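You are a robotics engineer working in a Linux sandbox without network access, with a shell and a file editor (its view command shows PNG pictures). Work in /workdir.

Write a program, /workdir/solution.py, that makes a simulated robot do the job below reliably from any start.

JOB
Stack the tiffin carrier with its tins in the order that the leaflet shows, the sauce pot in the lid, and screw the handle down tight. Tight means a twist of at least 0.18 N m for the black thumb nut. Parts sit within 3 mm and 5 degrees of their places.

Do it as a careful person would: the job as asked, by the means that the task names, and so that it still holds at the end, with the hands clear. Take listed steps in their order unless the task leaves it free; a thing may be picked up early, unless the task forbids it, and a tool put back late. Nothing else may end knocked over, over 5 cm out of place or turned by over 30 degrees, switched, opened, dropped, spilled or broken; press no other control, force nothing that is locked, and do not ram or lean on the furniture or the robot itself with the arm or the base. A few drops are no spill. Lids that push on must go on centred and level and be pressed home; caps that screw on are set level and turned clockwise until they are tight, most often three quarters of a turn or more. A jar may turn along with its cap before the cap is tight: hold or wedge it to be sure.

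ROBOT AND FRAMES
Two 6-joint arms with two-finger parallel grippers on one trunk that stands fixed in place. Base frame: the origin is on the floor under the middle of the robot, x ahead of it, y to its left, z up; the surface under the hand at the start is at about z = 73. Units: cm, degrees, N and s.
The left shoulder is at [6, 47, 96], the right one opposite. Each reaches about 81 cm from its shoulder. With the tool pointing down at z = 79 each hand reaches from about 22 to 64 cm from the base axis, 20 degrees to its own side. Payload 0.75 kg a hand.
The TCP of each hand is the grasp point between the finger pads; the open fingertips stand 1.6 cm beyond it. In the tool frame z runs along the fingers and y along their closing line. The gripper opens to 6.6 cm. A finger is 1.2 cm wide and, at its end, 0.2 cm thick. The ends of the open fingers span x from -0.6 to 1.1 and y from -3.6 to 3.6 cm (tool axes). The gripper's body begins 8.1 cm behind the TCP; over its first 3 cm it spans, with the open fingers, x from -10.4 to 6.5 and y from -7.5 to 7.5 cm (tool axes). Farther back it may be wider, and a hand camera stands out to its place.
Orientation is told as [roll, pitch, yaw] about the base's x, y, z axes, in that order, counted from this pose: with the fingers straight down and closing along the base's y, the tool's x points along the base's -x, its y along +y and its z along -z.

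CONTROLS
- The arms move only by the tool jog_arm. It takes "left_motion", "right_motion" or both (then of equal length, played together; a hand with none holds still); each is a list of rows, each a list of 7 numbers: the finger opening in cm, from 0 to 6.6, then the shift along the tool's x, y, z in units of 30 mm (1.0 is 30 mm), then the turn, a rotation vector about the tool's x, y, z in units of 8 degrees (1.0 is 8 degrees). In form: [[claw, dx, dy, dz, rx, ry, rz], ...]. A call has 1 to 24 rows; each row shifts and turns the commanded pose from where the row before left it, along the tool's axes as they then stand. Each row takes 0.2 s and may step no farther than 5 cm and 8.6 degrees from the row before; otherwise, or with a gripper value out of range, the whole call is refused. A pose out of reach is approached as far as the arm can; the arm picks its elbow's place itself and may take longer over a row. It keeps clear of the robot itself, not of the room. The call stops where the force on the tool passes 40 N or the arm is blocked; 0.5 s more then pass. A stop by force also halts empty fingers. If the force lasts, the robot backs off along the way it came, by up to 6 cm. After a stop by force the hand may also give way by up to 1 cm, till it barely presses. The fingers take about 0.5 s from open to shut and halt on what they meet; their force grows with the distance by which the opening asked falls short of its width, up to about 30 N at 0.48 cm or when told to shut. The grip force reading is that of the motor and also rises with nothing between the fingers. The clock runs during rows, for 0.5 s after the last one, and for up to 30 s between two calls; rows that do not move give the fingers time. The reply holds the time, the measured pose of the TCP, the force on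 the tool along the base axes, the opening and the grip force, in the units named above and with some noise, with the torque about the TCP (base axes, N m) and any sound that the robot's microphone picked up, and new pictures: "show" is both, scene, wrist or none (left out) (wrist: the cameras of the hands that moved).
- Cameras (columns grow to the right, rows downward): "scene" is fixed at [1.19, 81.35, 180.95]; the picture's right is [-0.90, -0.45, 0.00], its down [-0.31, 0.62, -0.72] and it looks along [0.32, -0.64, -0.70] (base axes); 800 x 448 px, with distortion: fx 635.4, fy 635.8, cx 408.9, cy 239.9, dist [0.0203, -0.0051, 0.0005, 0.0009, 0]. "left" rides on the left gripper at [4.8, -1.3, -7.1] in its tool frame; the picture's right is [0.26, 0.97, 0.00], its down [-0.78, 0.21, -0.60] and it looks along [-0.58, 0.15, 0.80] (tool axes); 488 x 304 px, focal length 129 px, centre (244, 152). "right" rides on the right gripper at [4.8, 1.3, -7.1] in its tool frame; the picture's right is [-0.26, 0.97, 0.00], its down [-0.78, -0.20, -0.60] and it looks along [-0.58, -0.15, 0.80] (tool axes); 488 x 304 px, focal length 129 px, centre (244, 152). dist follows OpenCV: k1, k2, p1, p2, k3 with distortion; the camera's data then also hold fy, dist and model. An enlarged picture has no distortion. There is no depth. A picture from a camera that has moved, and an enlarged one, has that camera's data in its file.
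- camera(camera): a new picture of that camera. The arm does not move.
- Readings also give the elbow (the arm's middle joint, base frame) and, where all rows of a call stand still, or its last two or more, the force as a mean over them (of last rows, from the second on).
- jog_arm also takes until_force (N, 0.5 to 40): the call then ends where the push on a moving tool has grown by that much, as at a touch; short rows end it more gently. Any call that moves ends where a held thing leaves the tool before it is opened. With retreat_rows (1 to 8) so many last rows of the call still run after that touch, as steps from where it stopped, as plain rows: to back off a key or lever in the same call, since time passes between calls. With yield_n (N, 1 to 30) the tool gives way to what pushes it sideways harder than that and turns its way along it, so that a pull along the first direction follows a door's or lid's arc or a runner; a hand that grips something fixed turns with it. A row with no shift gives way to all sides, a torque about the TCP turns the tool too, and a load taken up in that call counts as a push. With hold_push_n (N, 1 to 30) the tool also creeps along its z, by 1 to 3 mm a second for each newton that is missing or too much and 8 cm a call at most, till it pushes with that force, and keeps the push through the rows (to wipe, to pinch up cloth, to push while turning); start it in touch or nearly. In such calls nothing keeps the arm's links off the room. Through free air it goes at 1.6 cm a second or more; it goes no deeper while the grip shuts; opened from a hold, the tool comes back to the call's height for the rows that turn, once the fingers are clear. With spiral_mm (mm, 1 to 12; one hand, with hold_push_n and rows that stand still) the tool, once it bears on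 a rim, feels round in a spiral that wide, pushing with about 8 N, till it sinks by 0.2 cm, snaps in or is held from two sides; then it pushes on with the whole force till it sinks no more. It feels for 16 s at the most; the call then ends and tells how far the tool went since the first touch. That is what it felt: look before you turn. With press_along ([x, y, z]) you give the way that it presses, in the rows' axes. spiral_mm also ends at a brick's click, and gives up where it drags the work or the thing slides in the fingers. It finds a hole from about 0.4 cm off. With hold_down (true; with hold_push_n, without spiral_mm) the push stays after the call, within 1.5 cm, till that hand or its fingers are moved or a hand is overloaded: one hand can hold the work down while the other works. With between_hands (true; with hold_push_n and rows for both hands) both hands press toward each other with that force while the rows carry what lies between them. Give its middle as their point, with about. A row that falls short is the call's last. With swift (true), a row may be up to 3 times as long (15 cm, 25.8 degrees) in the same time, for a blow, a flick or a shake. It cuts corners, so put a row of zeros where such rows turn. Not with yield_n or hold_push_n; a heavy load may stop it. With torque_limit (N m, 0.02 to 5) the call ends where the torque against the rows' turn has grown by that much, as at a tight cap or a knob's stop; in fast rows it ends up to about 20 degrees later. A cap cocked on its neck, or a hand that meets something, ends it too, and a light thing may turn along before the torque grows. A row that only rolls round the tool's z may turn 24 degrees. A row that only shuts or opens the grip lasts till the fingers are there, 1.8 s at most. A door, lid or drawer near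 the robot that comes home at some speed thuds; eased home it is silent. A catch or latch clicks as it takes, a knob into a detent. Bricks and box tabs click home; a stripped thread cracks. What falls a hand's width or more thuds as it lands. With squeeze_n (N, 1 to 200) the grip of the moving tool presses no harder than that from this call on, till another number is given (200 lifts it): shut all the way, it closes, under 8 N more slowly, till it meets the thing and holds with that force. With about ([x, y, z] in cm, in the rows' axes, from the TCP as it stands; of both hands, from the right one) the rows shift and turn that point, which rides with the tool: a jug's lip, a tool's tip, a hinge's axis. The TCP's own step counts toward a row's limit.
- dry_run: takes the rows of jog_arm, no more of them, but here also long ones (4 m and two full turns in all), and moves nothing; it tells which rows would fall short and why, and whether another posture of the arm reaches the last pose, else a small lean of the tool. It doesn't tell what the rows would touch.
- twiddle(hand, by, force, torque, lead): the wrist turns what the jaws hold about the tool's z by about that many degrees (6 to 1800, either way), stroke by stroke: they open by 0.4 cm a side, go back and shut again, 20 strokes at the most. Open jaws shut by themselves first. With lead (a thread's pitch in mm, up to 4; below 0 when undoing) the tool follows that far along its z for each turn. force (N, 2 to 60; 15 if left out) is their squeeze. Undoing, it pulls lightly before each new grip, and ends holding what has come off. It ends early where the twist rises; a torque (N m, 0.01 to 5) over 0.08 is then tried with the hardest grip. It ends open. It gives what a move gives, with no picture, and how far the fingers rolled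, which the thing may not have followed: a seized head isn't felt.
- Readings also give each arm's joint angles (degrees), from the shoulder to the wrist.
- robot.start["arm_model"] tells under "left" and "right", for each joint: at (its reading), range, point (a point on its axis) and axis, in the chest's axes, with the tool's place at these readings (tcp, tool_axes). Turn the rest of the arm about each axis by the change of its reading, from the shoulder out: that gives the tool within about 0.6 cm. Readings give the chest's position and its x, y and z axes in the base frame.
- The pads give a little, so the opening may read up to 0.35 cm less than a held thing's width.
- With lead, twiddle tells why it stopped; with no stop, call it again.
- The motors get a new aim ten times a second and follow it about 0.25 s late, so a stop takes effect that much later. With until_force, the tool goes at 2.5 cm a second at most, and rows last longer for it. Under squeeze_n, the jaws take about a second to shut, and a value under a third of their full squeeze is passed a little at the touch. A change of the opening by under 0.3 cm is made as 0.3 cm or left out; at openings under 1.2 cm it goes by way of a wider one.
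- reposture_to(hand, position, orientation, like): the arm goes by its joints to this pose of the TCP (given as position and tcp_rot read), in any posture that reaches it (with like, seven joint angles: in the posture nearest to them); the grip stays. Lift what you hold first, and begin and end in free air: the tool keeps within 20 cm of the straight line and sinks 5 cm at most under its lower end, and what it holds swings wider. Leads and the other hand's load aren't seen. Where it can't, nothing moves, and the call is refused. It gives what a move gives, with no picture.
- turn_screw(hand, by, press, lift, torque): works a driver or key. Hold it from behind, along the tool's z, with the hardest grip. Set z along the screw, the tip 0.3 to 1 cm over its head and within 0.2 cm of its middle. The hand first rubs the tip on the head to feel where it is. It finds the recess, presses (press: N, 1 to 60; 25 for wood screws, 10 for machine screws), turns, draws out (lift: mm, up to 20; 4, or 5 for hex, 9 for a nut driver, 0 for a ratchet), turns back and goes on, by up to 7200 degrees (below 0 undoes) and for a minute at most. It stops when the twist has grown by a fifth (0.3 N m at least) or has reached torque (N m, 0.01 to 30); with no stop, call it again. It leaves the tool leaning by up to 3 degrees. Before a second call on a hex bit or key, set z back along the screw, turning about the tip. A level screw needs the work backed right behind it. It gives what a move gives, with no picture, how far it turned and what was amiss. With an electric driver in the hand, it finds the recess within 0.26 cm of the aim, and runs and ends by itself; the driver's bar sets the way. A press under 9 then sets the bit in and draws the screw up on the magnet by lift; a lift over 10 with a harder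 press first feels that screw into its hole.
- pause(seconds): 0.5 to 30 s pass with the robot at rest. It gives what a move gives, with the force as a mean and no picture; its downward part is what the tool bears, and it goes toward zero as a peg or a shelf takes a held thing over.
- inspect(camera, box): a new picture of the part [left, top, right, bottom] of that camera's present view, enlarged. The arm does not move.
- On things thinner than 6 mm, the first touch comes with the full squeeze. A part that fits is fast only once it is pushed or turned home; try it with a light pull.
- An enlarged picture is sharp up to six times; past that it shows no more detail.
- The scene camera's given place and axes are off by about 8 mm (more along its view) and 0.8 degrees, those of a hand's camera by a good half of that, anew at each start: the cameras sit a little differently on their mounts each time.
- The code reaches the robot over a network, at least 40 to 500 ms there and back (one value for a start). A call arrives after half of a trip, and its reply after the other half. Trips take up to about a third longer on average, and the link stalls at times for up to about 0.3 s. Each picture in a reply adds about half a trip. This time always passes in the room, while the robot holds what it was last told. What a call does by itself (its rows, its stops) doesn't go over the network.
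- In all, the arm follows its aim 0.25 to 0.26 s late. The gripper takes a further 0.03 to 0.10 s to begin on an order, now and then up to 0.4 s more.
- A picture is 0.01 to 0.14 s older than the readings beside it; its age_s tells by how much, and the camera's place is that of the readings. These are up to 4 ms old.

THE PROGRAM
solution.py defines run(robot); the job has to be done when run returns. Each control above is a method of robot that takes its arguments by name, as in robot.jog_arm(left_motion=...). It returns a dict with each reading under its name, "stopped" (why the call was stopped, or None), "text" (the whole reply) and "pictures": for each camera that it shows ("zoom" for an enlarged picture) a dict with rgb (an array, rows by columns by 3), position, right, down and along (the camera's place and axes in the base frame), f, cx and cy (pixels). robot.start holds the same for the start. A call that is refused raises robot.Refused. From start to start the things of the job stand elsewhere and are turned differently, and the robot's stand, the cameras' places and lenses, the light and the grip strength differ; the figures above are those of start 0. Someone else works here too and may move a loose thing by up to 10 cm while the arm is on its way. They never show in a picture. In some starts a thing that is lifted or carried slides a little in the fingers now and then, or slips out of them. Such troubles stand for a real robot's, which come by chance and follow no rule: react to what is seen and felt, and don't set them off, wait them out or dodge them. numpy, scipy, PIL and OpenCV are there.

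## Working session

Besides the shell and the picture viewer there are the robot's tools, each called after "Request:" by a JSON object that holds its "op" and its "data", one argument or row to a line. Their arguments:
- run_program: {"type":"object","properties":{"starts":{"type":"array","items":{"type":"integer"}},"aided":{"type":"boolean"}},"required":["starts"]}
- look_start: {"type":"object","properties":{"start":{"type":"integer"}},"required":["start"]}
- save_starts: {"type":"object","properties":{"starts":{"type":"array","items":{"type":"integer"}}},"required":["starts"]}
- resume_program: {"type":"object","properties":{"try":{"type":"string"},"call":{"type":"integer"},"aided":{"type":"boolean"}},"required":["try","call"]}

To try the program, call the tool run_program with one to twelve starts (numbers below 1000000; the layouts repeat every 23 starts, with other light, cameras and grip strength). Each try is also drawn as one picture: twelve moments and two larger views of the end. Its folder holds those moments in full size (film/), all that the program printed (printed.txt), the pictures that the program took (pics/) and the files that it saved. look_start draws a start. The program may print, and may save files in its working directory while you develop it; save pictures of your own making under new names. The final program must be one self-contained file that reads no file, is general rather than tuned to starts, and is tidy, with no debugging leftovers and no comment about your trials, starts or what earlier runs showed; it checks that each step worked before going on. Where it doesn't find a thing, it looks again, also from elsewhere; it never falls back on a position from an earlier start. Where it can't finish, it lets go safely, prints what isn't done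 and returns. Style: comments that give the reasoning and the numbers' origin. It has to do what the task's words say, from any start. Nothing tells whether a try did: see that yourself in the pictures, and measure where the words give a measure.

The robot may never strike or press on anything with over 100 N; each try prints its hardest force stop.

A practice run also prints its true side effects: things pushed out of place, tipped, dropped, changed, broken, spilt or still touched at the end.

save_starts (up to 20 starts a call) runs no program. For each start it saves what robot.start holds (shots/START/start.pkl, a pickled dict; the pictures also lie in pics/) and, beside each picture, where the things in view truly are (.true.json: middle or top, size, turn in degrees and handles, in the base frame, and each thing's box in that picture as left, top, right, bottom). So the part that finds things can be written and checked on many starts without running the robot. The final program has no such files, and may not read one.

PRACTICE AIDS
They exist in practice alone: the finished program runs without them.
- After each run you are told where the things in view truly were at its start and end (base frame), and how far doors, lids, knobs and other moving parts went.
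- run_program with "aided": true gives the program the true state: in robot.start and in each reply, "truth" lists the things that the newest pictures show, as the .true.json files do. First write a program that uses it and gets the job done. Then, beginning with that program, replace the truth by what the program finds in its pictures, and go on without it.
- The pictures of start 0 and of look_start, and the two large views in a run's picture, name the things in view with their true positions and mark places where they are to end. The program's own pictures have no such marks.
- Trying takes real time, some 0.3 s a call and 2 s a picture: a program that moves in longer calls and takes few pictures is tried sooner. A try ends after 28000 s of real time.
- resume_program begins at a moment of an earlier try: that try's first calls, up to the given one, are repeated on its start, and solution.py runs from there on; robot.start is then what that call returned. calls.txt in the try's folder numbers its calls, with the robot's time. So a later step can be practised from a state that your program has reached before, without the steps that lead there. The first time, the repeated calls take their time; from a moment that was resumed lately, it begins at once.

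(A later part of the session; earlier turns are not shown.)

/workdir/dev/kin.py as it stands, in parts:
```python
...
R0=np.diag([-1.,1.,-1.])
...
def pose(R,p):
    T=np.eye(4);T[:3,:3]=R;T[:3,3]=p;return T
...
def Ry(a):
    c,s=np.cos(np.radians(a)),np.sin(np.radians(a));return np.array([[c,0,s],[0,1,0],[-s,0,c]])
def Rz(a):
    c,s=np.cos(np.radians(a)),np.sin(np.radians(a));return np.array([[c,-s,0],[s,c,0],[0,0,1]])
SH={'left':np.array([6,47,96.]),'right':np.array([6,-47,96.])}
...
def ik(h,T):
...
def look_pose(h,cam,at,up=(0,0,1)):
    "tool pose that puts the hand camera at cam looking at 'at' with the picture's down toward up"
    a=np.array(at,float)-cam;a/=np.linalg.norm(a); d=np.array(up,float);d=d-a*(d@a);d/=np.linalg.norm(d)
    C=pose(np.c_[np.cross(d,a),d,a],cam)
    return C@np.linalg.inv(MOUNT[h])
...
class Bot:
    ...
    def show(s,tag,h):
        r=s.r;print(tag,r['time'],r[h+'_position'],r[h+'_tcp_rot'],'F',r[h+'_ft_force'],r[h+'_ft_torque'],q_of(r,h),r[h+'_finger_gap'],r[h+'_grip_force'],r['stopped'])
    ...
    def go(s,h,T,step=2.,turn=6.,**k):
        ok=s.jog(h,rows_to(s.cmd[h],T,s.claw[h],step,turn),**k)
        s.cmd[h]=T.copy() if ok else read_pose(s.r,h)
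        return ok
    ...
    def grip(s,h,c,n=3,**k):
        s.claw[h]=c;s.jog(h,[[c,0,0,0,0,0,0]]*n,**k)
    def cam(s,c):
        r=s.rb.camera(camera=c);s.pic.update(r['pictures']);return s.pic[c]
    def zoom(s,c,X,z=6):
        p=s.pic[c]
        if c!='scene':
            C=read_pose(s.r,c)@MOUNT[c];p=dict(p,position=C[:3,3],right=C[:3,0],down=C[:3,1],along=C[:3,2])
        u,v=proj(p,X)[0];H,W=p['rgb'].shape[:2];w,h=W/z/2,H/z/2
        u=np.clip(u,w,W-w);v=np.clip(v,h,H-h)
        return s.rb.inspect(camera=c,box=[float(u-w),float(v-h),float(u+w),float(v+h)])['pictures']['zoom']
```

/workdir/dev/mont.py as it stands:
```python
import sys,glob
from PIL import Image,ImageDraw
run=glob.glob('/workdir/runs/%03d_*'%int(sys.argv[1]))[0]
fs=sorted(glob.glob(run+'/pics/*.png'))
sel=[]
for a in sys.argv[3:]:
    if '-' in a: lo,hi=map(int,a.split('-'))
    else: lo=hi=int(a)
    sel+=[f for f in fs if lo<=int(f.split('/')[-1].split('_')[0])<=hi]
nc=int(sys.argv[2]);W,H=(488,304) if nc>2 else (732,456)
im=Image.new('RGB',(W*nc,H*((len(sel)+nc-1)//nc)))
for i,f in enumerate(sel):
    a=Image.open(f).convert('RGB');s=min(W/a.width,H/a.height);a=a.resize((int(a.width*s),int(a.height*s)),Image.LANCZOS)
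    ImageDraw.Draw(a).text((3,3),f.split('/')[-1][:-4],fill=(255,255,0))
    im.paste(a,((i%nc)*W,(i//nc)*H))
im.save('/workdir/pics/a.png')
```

View /workdir/pics/a.png

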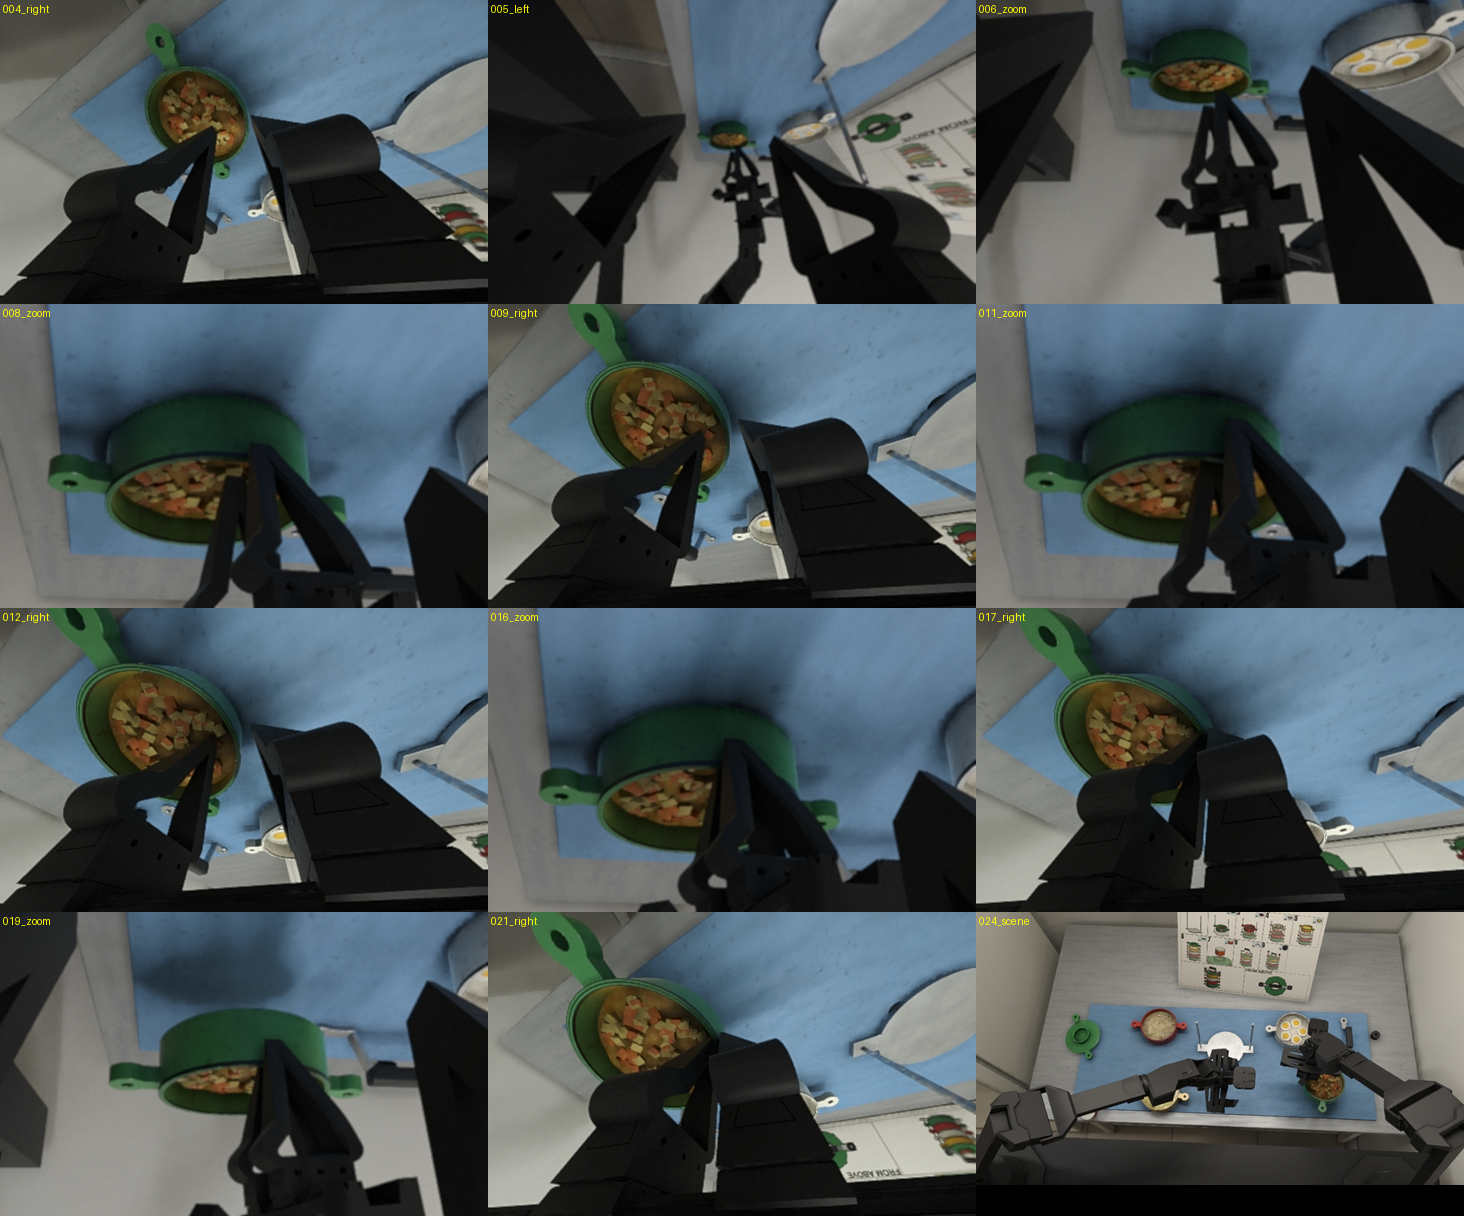

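```bash
cd /workdir; python3 -c "
import pickle,cv2,numpy as np
from PIL import Image
im=Image.new('RGB',(244*8,152*6))
for s in range(23):
    d=pickle.load(open(f'shots/{s}/start.pkl','rb'))
    o=[]
    for j,c in enumerate(('left','right','scene')):
        rgb=d['pictures'][c]['rgb']
        g=cv2.cvtColor(rgb,cv2.COLOR_RGB2GRAY).astype(np.float32)
        def gm(x): return np.hypot(cv2.Sobel(x,-1,1,0),cv2.Sobel(x,-1,0,1))
        a=gm(g);b=gm(cv2.GaussianBlur(g,(0,0),1.5));m=b>np.percentile(b,98)
        n=np.median(np.abs(g-cv2.medianBlur(g,3))[(b<10)&(g>70)])
        o.append('%s sharp %.2f noise %.1f mean %3.0f'%(c,np.percentile(a[m]/b[m],75),n,g[g>60].mean()))
        if j<2: im.paste(Image.fromarray(rgb).resize((244,152)),(((2*s+j)%8)*244,((2*s+j)//8)*152))
    print(s,o)
im.save('pics/a.png')
"
```

```text
0 ['left sharp 1.78 noise 1.0 mean 133', 'right sharp 2.40 noise 1.0 mean 138', 'scene sharp 2.07 noise 1.0 mean 149']
1 ['left sharp 2.32 noise 1.0 mean 148', 'right sharp 2.10 noise 0.0 mean 181', 'scene sharp 2.02 noise 1.0 mean 142']
2 ['left sharp 2.07 noise 1.0 mean 186', 'right sharp 2.02 noise 1.0 mean 145', 'scene sharp 1.88 noise 0.0 mean 161']
3 ['left sharp 2.13 noise 1.0 mean 143', 'right sharp 1.78 noise 0.0 mean 125', 'scene sharp 2.21 noise 1.0 mean 146']
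4 ['left sharp 1.57 noise 0.0 mean 117', 'right sharp 1.91 noise 0.0 mean 130', 'scene sharp 2.01 noise 0.0 mean 126']
5 ['left sharp 2.27 noise 1.0 mean 142', 'right sharp 2.45 noise 1.0 mean 129', 'scene sharp 2.03 noise 1.0 mean 150']
6 ['left sharp 2.01 noise 1.0 mean 139', 'right sharp 2.34 noise 0.0 mean 143', 'scene sharp 1.88 noise 0.0 mean 143']
7 ['left sharp 2.17 noise 0.0 mean 126', 'right sharp 1.64 noise 0.0 mean 139', 'scene sharp 2.13 noise 1.0 mean 129']
8 ['left sharp 2.31 noise 1.0 mean 127', 'right sharp 1.88 noise 0.0 mean 148', 'scene sharp 2.20 noise 1.0 mean 132']
9 ['left sharp 2.00 noise 0.0 mean 136', 'right sharp 2.13 noise 1.0 mean 162', 'scene sharp 1.99 noise 1.0 mean 150']
10 ['left sharp 2.01 noise 0.0 mean 140', 'right sharp 1.62 noise 0.0 mean 161', 'scene sharp 2.17 noise 1.0 mean 165']
11 ['left sharp 2.06 noise 0.0 mean 134', 'right sharp 2.35 noise 1.0 mean 138', 'scene sharp 2.27 noise 1.0 mean 120']
12 ['left sharp 2.14 noise 0.0 mean 119', 'right sharp 1.85 noise 1.0 mean 151', 'scene sharp 2.14 noise 1.0 mean 141']
13 ['left sharp 1.86 noise 0.0 mean 135', 'right sharp 2.09 noise 1.0 mean 128', 'scene sharp 2.26 noise 0.0 mean 152']
14 ['left sharp 2.10 noise 1.0 mean 129', 'right sharp 2.44 noise 1.0 mean 123', 'scene sharp 2.04 noise 1.0 mean 110']
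15 ['left sharp 2.37 noise 1.0 mean  95', 'right sharp 2.07 noise 0.0 mean 116', 'scene sharp 2.04 noise 0.0 mean 139']
16 ['left sharp 2.32 noise 0.0 mean 124', 'right sharp 1.89 noise 1.0 mean 136', 'scene sharp 2.01 noise 0.0 mean 124']
17 ['left sharp 2.44 noise 1.0 mean 135', 'right sharp 2.03 noise 0.0 mean 124', 'scene sharp 1.96 noise 1.0 mean 118']
18 ['left sharp 1.81 noise 1.0 mean 139', 'right sharp 1.90 noise 1.0 mean 144', 'scene sharp 2.08 noise 0.0 mean 125']
19 ['left sharp 2.07 noise 1.0 mean 139', 'right sharp 1.91 noise 1.0 mean 134', 'scene sharp 2.21 noise 1.0 mean 133']
20 ['left sharp 1.64 noise 1.0 mean 158', 'right sharp 2.12 noise 1.0 mean 174', 'scene sharp 1.88 noise 0.0 mean 148']
21 ['left sharp 2.14 noise 1.0 mean 132', 'right sharp 1.68 noise 0.0 mean 134', 'scene sharp 1.93 noise 1.0 mean 156']
22 ['left sharp 1.70 noise 1.0 mean 140', 'right sharp 2.11 noise 1.0 mean 133', 'scene sharp 1.98 noise 1.0 mean 144']
```

View /workdir/pics/a.png

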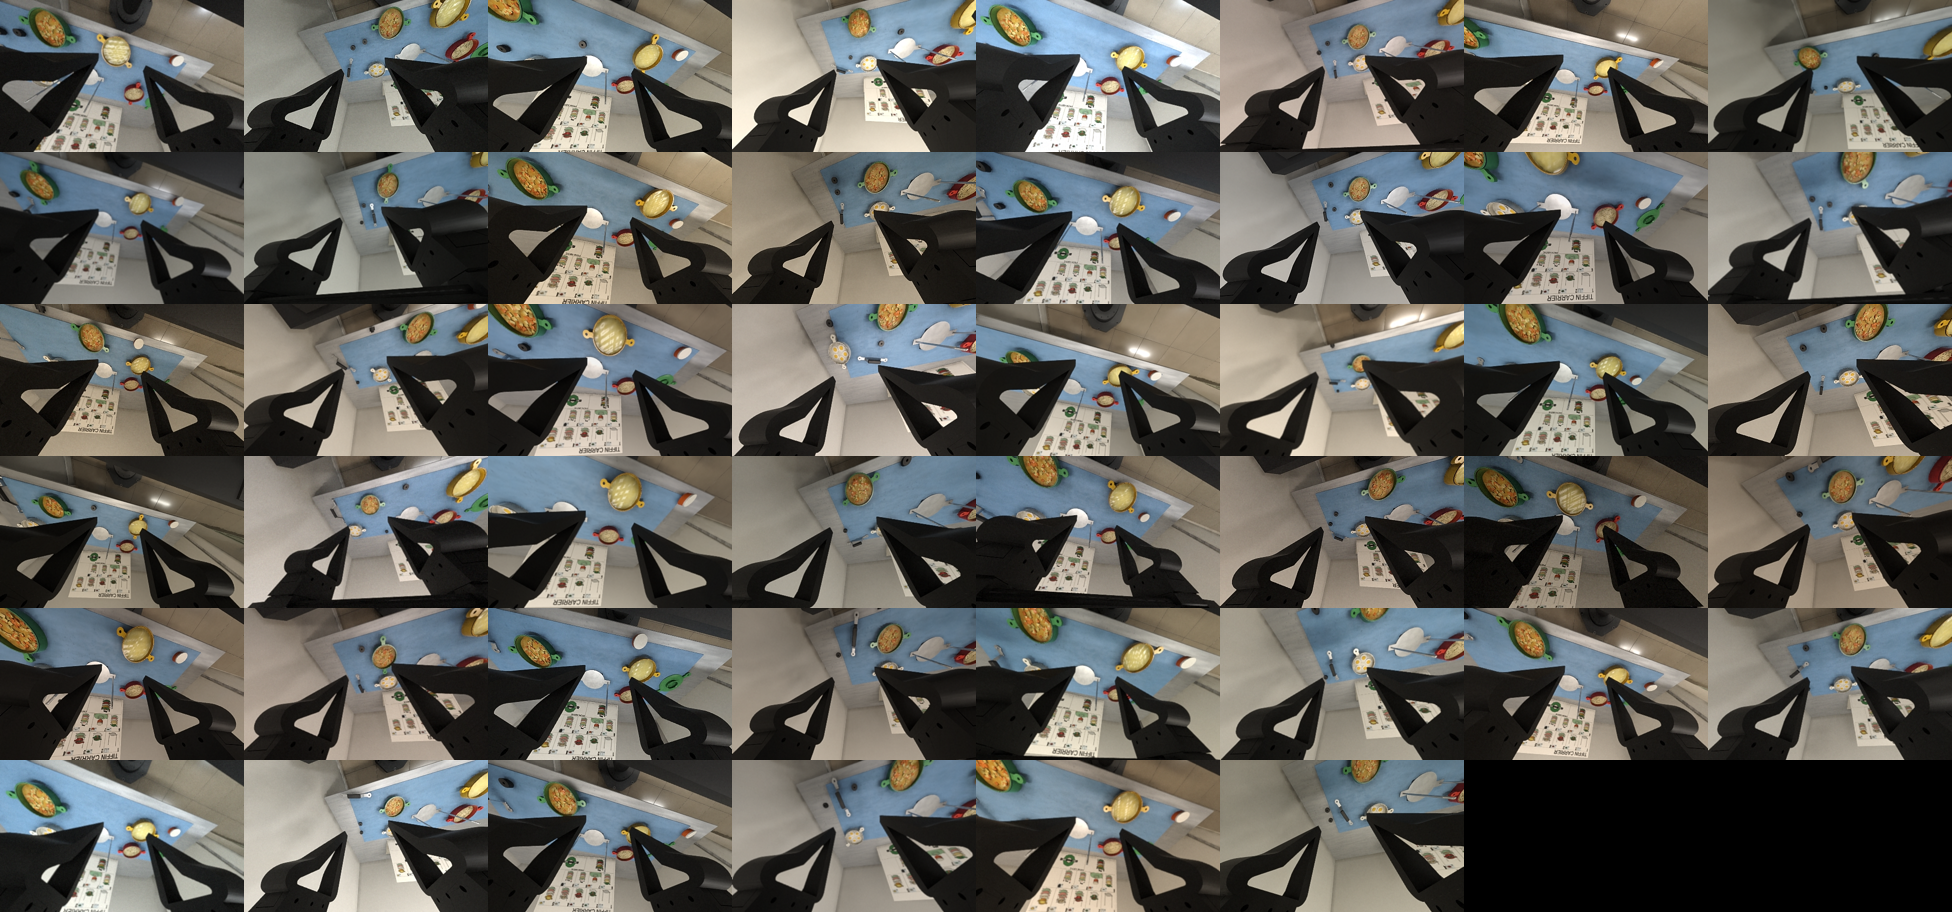

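```bash
cd /workdir; cat >> dev/kin.py <<'E'
def view(h,at,az,el,dist,off=20):
    "camera at azimuth az, elevation el from 'at'; 'at' lies off degrees above the picture's middle"
    at=np.array(at,float);cam=at+dist*(Rz(az)@Ry(-el)@[1,0,0])
    a=-(Rz(az)@Ry(-(el-off))@[1,0,0]);up=Rz(az)@Ry(-(el-off))@[0,0,1]
    return look_pose(h,cam,cam+a,up)
def hop(b,h,T,z=100):
    A=b.cmd[h].copy()
    if np.linalg.norm(A[:3,3]-T[:3,3])>3:
        A[2,3]=max(A[2,3],z);B=T.copy();B[2,3]=max(B[2,3],z)
        b.go(h,A,step=3);b.go(h,B,step=3,turn=8)
    b.go(h,T,step=2)
def log(b,tag):
    import json
    open('log.jsonl','a').write(json.dumps(dict(tag=tag,cmd={h:b.cmd[h].tolist() for h in SH},r={k:v for k,v in b.r.items() if k not in('pictures','text','arm_model')}))+'\n')
E
cat dev/kin.py > solution.py; cat >> solution.py <<'E'
def run(robot):
    np.set_printoptions(precision=2,suppress=True)
    b=Bot(robot)
    def shot(h,at,az,el,dist,zs,z=86):
        T=view(h,at,az,el,dist);print(h,T[:3,3],ik(h,T))
        hop(b,h,T,z);b.r=robot.pause(seconds=1);b.cam(h)
        for X,k in zs: b.zoom(h,X,k)
    h='left'
    b.go(h,pose(R0,[35,15,100]))
    shot(h,[51.8,36,75],200,80,20,[([51.8,36,75],2.4)])
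    shot(h,[51.8,36,75],113,25,20,[([51.8,36,75],2.8),([45,33.1,75],6)])
    shot(h,[37.8,34.1,75],150,25,15,[([37.8,34.1,75],6)])
    shot(h,[53.5,14.2,76],170,25,22,[([53.5,14.2,76],3),([53.5,21.6,77],6)],z=90)
    shot(h,[53.5,14.2,77],170,80,18,[([53.5,14.2,77],2.4),([53.5,21.6,77],6)],z=90)
    shot(h,[47.5,1.1,92],150,25,14,[([47.5,1.1,91.5],6),([47.5,1.1,74.5],5),([47.5,-6.3,74.5],4)],z=98)
    b.go(h,pose(R0,[30,20,100]))
    h='right'
    shot(h,[51.4,-48.8,76],200,80,20,[([51.4,-48.8,76],2.4)],z=90)
    shot(h,[37.8,-45.9,75],150,25,14,[([37.8,-45.9,75],6)],z=90)
    shot(h,[51.4,-48.8,76],249,30,20,[([51.4,-48.8,76],2.8),([44.5,-46.2,74],6)],z=90)
    shot(h,[47.5,-6.3,74.5],190,25,22,[([47.5,-6.3,74.5],3),([47.5,-13.7,74.5],6),([47.5,-13.7,91],6)],z=92)
    shot(h,[47.5,-13.7,92],200,65,14,[([47.5,-13.7,92],6)],z=98)
    # the gripper seen from the other hand
    b.go(h,pose(R0,[32,-22,96]))
    b.go('left',view('left',[32,-22,102],100,5,32,0));b.cam('left');b.zoom('left',[32,-22,103],2.2);b.zoom('left',[32,-22,97],6)
    b.go(h,pose(Rz(90)@R0,[32,-22,96]));b.zoom('left',[32,-22,103],2.2);b.zoom('left',[32,-22,97],6)
    b.grip(h,0);b.zoom('left',[32,-22,103],2.2);b.zoom('left',[32,-22,97],6)
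    for i in range(15):
        b.r=robot.pause(seconds=1);b.show('pause',h)
E
```

```text
(no output)
```

Request:
{"op": "run_program", "data": {
  "starts": [5]
}}

```text
start 5: the program ran to its end; ended at 122 s after 102 calls; force stops 0; side effects: none; picture: runs/006_start5/film.png
truly, at the start (base frame, cm): green enamel tin middle [38.0, -26.8, 75.6], turned -90.0 degrees; red enamel tin middle [53.5, 14.2, 75.6], turned -90.0 degrees; white enamel tin middle [53.5, -26.8, 75.6], turned -90.0 degrees; yellow enamel tin middle [32.9, 17.9, 75.6], turned 98.0 degrees; carrier lid middle [51.8, 36.0, 74.6], turned -157.0 degrees; orange sauce pot middle [37.8, 34.1, 75.1], turned -163.0 degrees; carrier handle middle [51.4, -48.8, 76.4], turned -21.0 degrees; black thumb nut middle [37.8, -45.9, 74.8], turned 65.0 degrees; black thumb nut middle [32.9, -45.1, 74.8], turned -177.0 degrees; carrier frame middle [47.5, -6.3, 83.0], turned -90.0 degrees; blue prep board middle [44.5, -6.3, 73.4], turned -90.0 degrees; tiffin leaflet middle [74.8, -8.6, 86.3], turned -91.0 degrees
truly, at the end (base frame, cm): green enamel tin middle [38.0, -26.8, 75.6], turned -90.0 degrees; red enamel tin middle [53.5, 14.2, 75.6], turned -90.0 degrees; white enamel tin middle [53.5, -26.8, 75.6], turned -90.0 degrees; yellow enamel tin middle [32.9, 17.9, 75.6], turned 98.0 degrees; carrier lid middle [51.8, 36.0, 74.6], turned -157.0 degrees; orange sauce pot middle [37.8, 34.1, 75.1], turned -163.0 degrees; carrier handle middle [51.4, -48.8, 76.4], turned -21.0 degrees; black thumb nut middle [37.8, -45.9, 74.8], turned 65.0 degrees; black thumb nut middle [32.9, -45.1, 74.8], turned -177.0 degrees; carrier frame middle [47.5, -6.3, 83.0],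 turned -90.0 degrees; tiffin leaflet middle [75.7, -8.6, 86.3], turned -89.0 degrees; blue prep board middle [44.5, -6.3, 73.4], turned -90.0 degrees
  -2.45  74.91 -35.1 ]
right [ 34.26 -43.87  79.9 ] [  34.58   17.    155.12 -108.61   45.27  155.11]
right [ 48.25 -57.05  84.23] [ -31.45   31.96   98.52   46.66   67.81 -140.98]
right [36.34 -8.28 82.78] [ 66.56  29.7  110.31 -79.74  39.19 107.17]
right [ 47.53 -13.71  98.37] [39.74 30.81 60.2  -2.75 81.23  5.07]
pause 98.8 [56.6, -24.75, 84.05] [-27.2, -8.7, 30.9] F [0.2, -0.6, -2.6] [0.04, -0.08, 0.03] [ 33.4  43.1  71.  -31.5  62.4  18.6] 0.0 23.7 None
pause 100.4 [56.61, -24.74, 84.1] [-27.2, -8.8, 30.9] F [0.4, 0.0, -2.0] [0.06, -0.06, 0.07] [ 33.4  43.   71.  -31.5  62.5  18.6] 0.0 23.6 None
pause 102.1 [56.61, -24.71, 84.16] [-27.2, -8.8, 30.9] F [0.2, 0.5, -3.0] [0.0, -0.09, 0.04] [ 33.4  43.   71.  -31.5  62.5  18.6] 0.0 23.6 None
pause 103.7 [56.62, -24.7, 84.2] [-27.2, -8.9, 30.9] F [0.9, 0.7, -2.2] [0.08, -0.09, 0.03] [ 33.4  43.   70.9 -31.5  62.5  18.6] 0.0 23.7 None
pause 105.4 [56.64, -24.68, 84.23] [-27.2, -8.9, 30.9] F [1.1, 1.0, -2.3] [0.06, -0.07, 0.08] [ 33.4  42.9  70.9 -31.5  62.5  18.6] 0.0 23.9 None
pause 107.0 [56.65, -24.67, 84.26] [-27.2, -8.9, 30.8] F [0.5, 0.1, -1.5] [0.07, -0.07, 0.04] [ 33.4  42.9  70.9 -31.5  62.5  18.6] 0.0 23.8 None
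pause 108.7 [56.64, -24.67, 84.28] [-27.2, -9.0, 30.8] F [1.7, 0.3, -1.3] [0.09, -0.05, 0.07] [ 33.4  42.9  70.9 -31.5  62.5  18.6] 0.0 23.8 None
pause 110.3 [56.65, -24.67, 84.31] [-27.2, -9.0, 30.8] F [0.8, 0.3, -1.2] [0.02, -0.08, 0.06] [ 33.4  42.9  70.9 -31.4  62.5  18.6] 0.0 24.2 None
pause 112.0 [56.65, -24.66, 84.33] [-27.2, -9.0, 30.8] F [0.9, 0.1, -2.2] [0.06, -0.04, 0.05] [ 33.4  42.9  70.9 -31.4  62.5  18.6] 0.0 23.5 None
pause 113.6 [56.68, -24.63, 84.38] [-27.2, -9.0, 30.8] F [1.5, 1.2, -1.9] [0.07, -0.06, 0.05] [ 33.4  42.8  70.8 -31.4  62.6  18.6] 0.0 23.4 None
pause 115.3 [56.68, -24.63, 84.4] [-27.2, -9.0, 30.8] F [1.6, 0.6, -0.2] [0.02, -0.05, 0.09] [ 33.4  42.8  70.8 -31.4  62.6  18.6] 0.0 23.6 None
pause 117.0 [56.68, -24.62, 84.42] [-27.2, -9.1, 30.8] F [1.8, 0.0, -0.7] [-0.01, -0.06, 0.01] [ 33.4  42.8  70.8 -31.4  62.6  18.6] 0.0 23.9 None
pause 118.6 [56.68, -24.63, 84.44] [-27.2, -9.1, 30.8] F [1.3, 0.5, 0.2] [0.07, -0.01, 0.01] [ 33.4  42.8  70.8 -31.4  62.6  18.6] 0.0 23.7 None
pause 120.2 [56.68, -24.63, 84.46] [-27.2, -9.1, 30.8] F [1.1, 0.2, -1.2] [0.02, -0.05, 0.02] [ 33.4  42.8  70.8 -31.4  62.6  18.6] 0.0 24.0 None
pause 121.9 [56.68, -24.62, 84.47] [-27.2, -9.1, 30.8] F [0.5, 0.9, -1.7] [0.0, 0.01, 0.04] [ 33.4  42.7  70.8 -31.4  62.6  18.6] 0.0 23.3 None
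```

```bash
cd /workdir; cut -c1-200 runs/006_start5/printed.txt | head -14; cat runs/006_start5/calls.txt | sed -n 40,90p | tr '\n' ';'; ls runs/006_start5/pics/*.png | wc -l; python3 dev/mont.py 6 3 1-45
```

```text
left [52.39 36.23 87.06] [11.57 33.59 77.42  3.72 74.77 15.51]
left [48.09 44.77 82.43] [ -17.59   28.67  113.48   64.51   55.36 -146.9 ]
left [33.49 36.61 80.32] [ 11.32  14.27 162.56 160.26  45.24 166.58]
left [42.34 16.18 84.28] [ 52.49  22.86 119.36 -93.1   30.25 110.05]
left [54.46 14.04 87.09] None
left [43.97  3.15 96.9 ] [ 55.43  21.3   91.36 -41.96  28.53  40.97]
right [ 52.   -48.6   88.06] [ -0.96  30.26  81.18  -2.45  74.91 -35.1 ]
right [ 34.26 -43.87  79.9 ] [  34.58   17.    155.12 -108.61   45.27  155.11]
right [ 48.25 -57.05  84.23] [ -31.45   31.96   98.52   46.66   67.81 -140.98]
right [36.34 -8.28 82.78] [ 66.56  29.7  110.31 -79.74  39.19 107.17]
right [ 47.53 -13.71  98.37] [39.74 30.81 60.2  -2.75 81.23  5.07]
pause 98.8 [56.6, -24.75, 84.05] [-27.2, -8.7, 30.9] F [0.2, -0.6, -2.6] [0.04, -0.08, 0.03] [ 33.4  43.1  71.  -31.5  62.4  18.6] 0.0 23.7 None
pause 100.4 [56.61, -24.74, 84.1] [-27.2, -8.8, 30.9] F [0.4, 0.0, -2.0] [0.06, -0.06, 0.07] [ 33.4  43.   71.  -31.5  62.5  18.6] 0.0 23.6 None
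pause 102.1 [56.61, -24.71, 84.16] [-27.2, -8.8, 30.9] F [0.2, 0.5, -3.0] [0.0, -0.09, 0.04] [ 33.4  43.   71.  -31.5  62.5  18.6] 0.0 23.6 None
40 43.7 s inspect;41 43.9 s inspect;42 44.3 s inspect;43 47.4 s jog_arm;44 48.2 s jog_arm;45 50.6 s jog_arm;46 51.5 s jog_arm;47 53.1 s pause;48 53.3 s camera;49 53.5 s inspect;50 54.5 s jog_arm;51 57.1 s jog_arm;52 59.0 s jog_arm;53 60.6 s pause;54 60.8 s camera;55 61.0 s inspect;56 62.5 s jog_arm;57 64.1 s jog_arm;58 65.4 s jog_arm;59 67.0 s pause;60 67.2 s camera;61 67.4 s inspect;62 67.7 s inspect;63 69.6 s jog_arm;64 73.3 s jog_arm;65 74.9 s jog_arm;66 76.6 s pause;67 76.7 s camera;68 77.0 s inspect;69 77.2 s inspect;70 77.4 s inspect;71 79.1 s jog_arm;72 80.4 s jog_arm;73 81.2 s jog_arm;74 82.9 s pause;75 83.1 s camera;76 83.3 s inspect;77 86.0 s jog_arm;78 90.3 s jog_arm;79 90.5 s camera;80 90.7 s inspect;81 90.9 s inspect;82 94.7 s jog_arm;83 94.9 s inspect;84 95.2 s inspect;85 96.7 s jog_arm;86 96.8 s inspect;87 97.0 s inspect;88 98.8 s pause;89 100.4 s pause;90 102.1 s pause;40
```

View /workdir/pics/a.png

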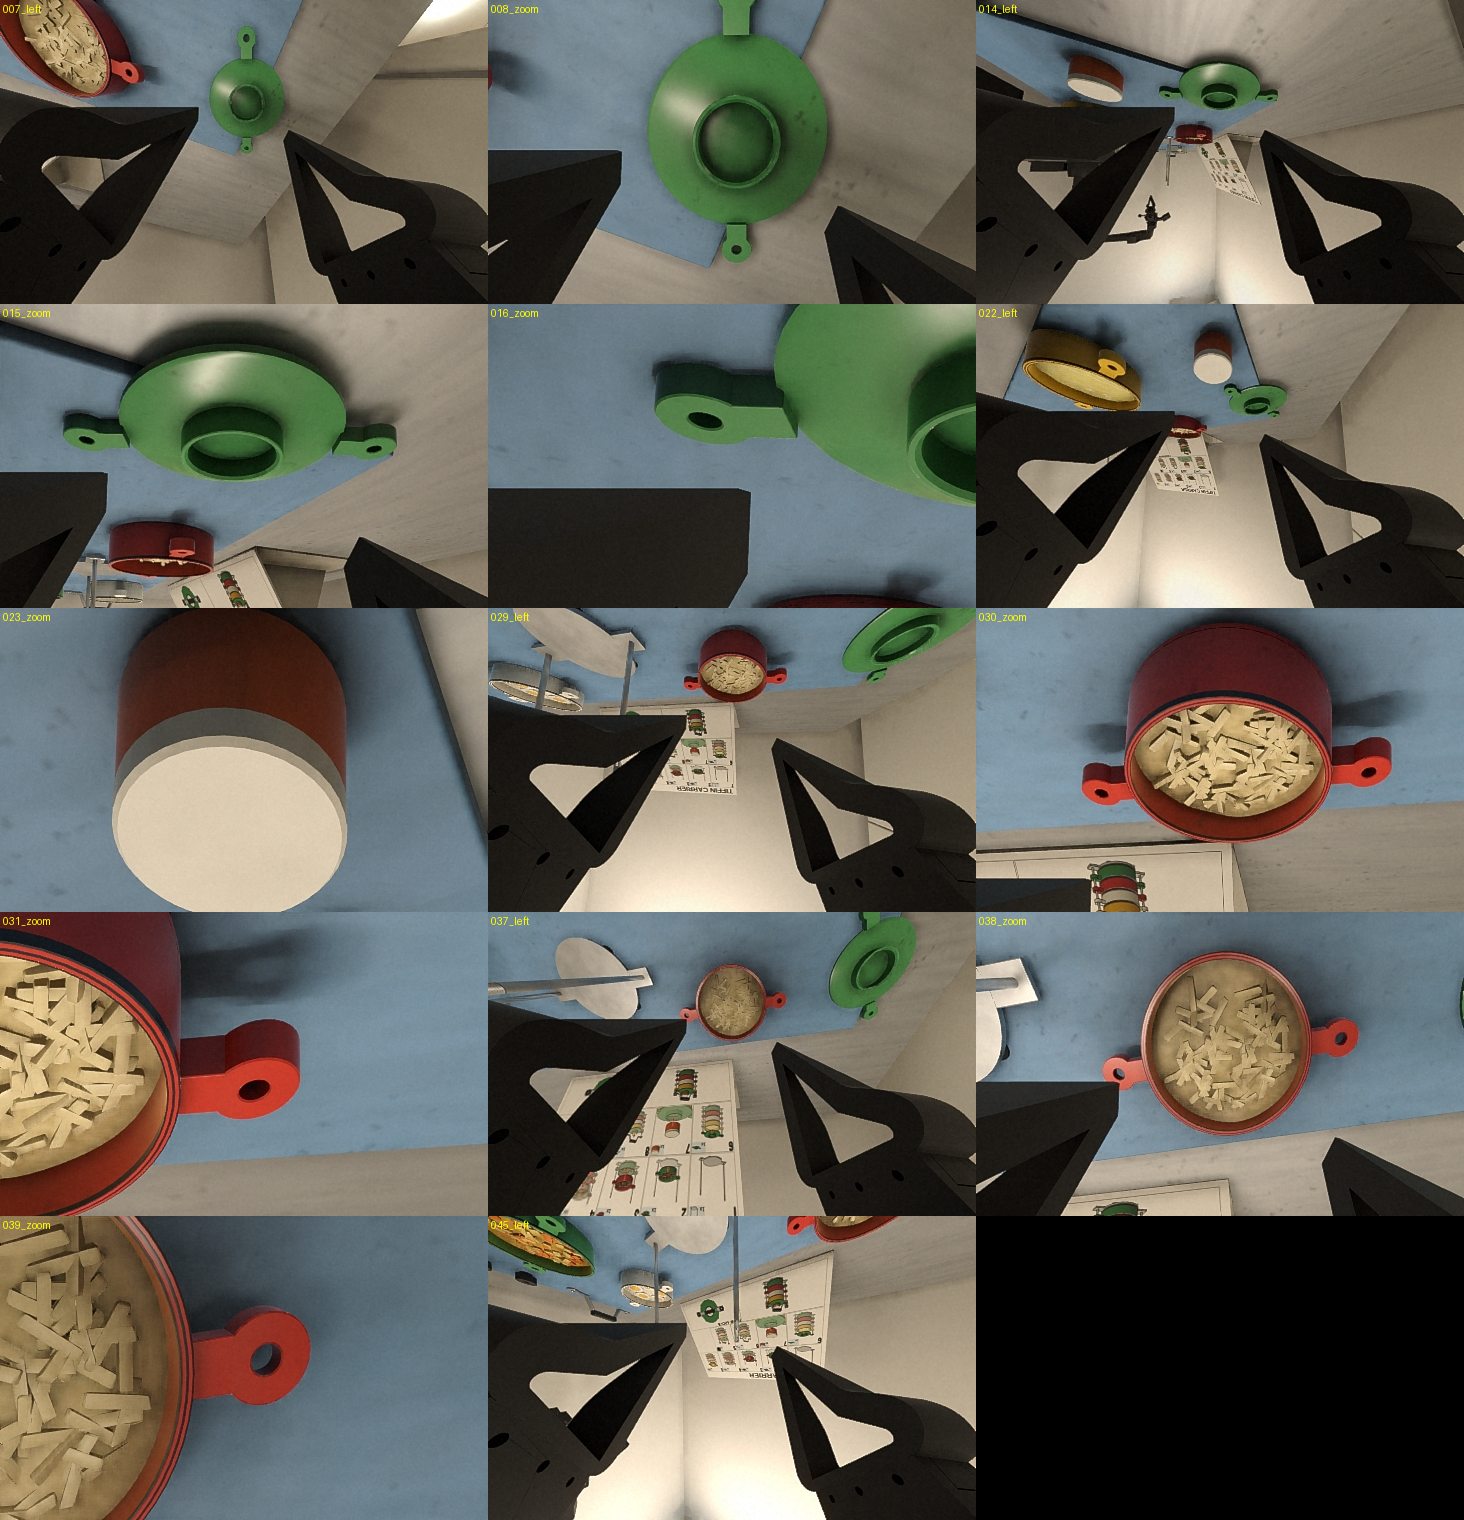

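```bash
cd /workdir; python3 dev/mont.py 6 3 46-200
```

```text
(no output)
```

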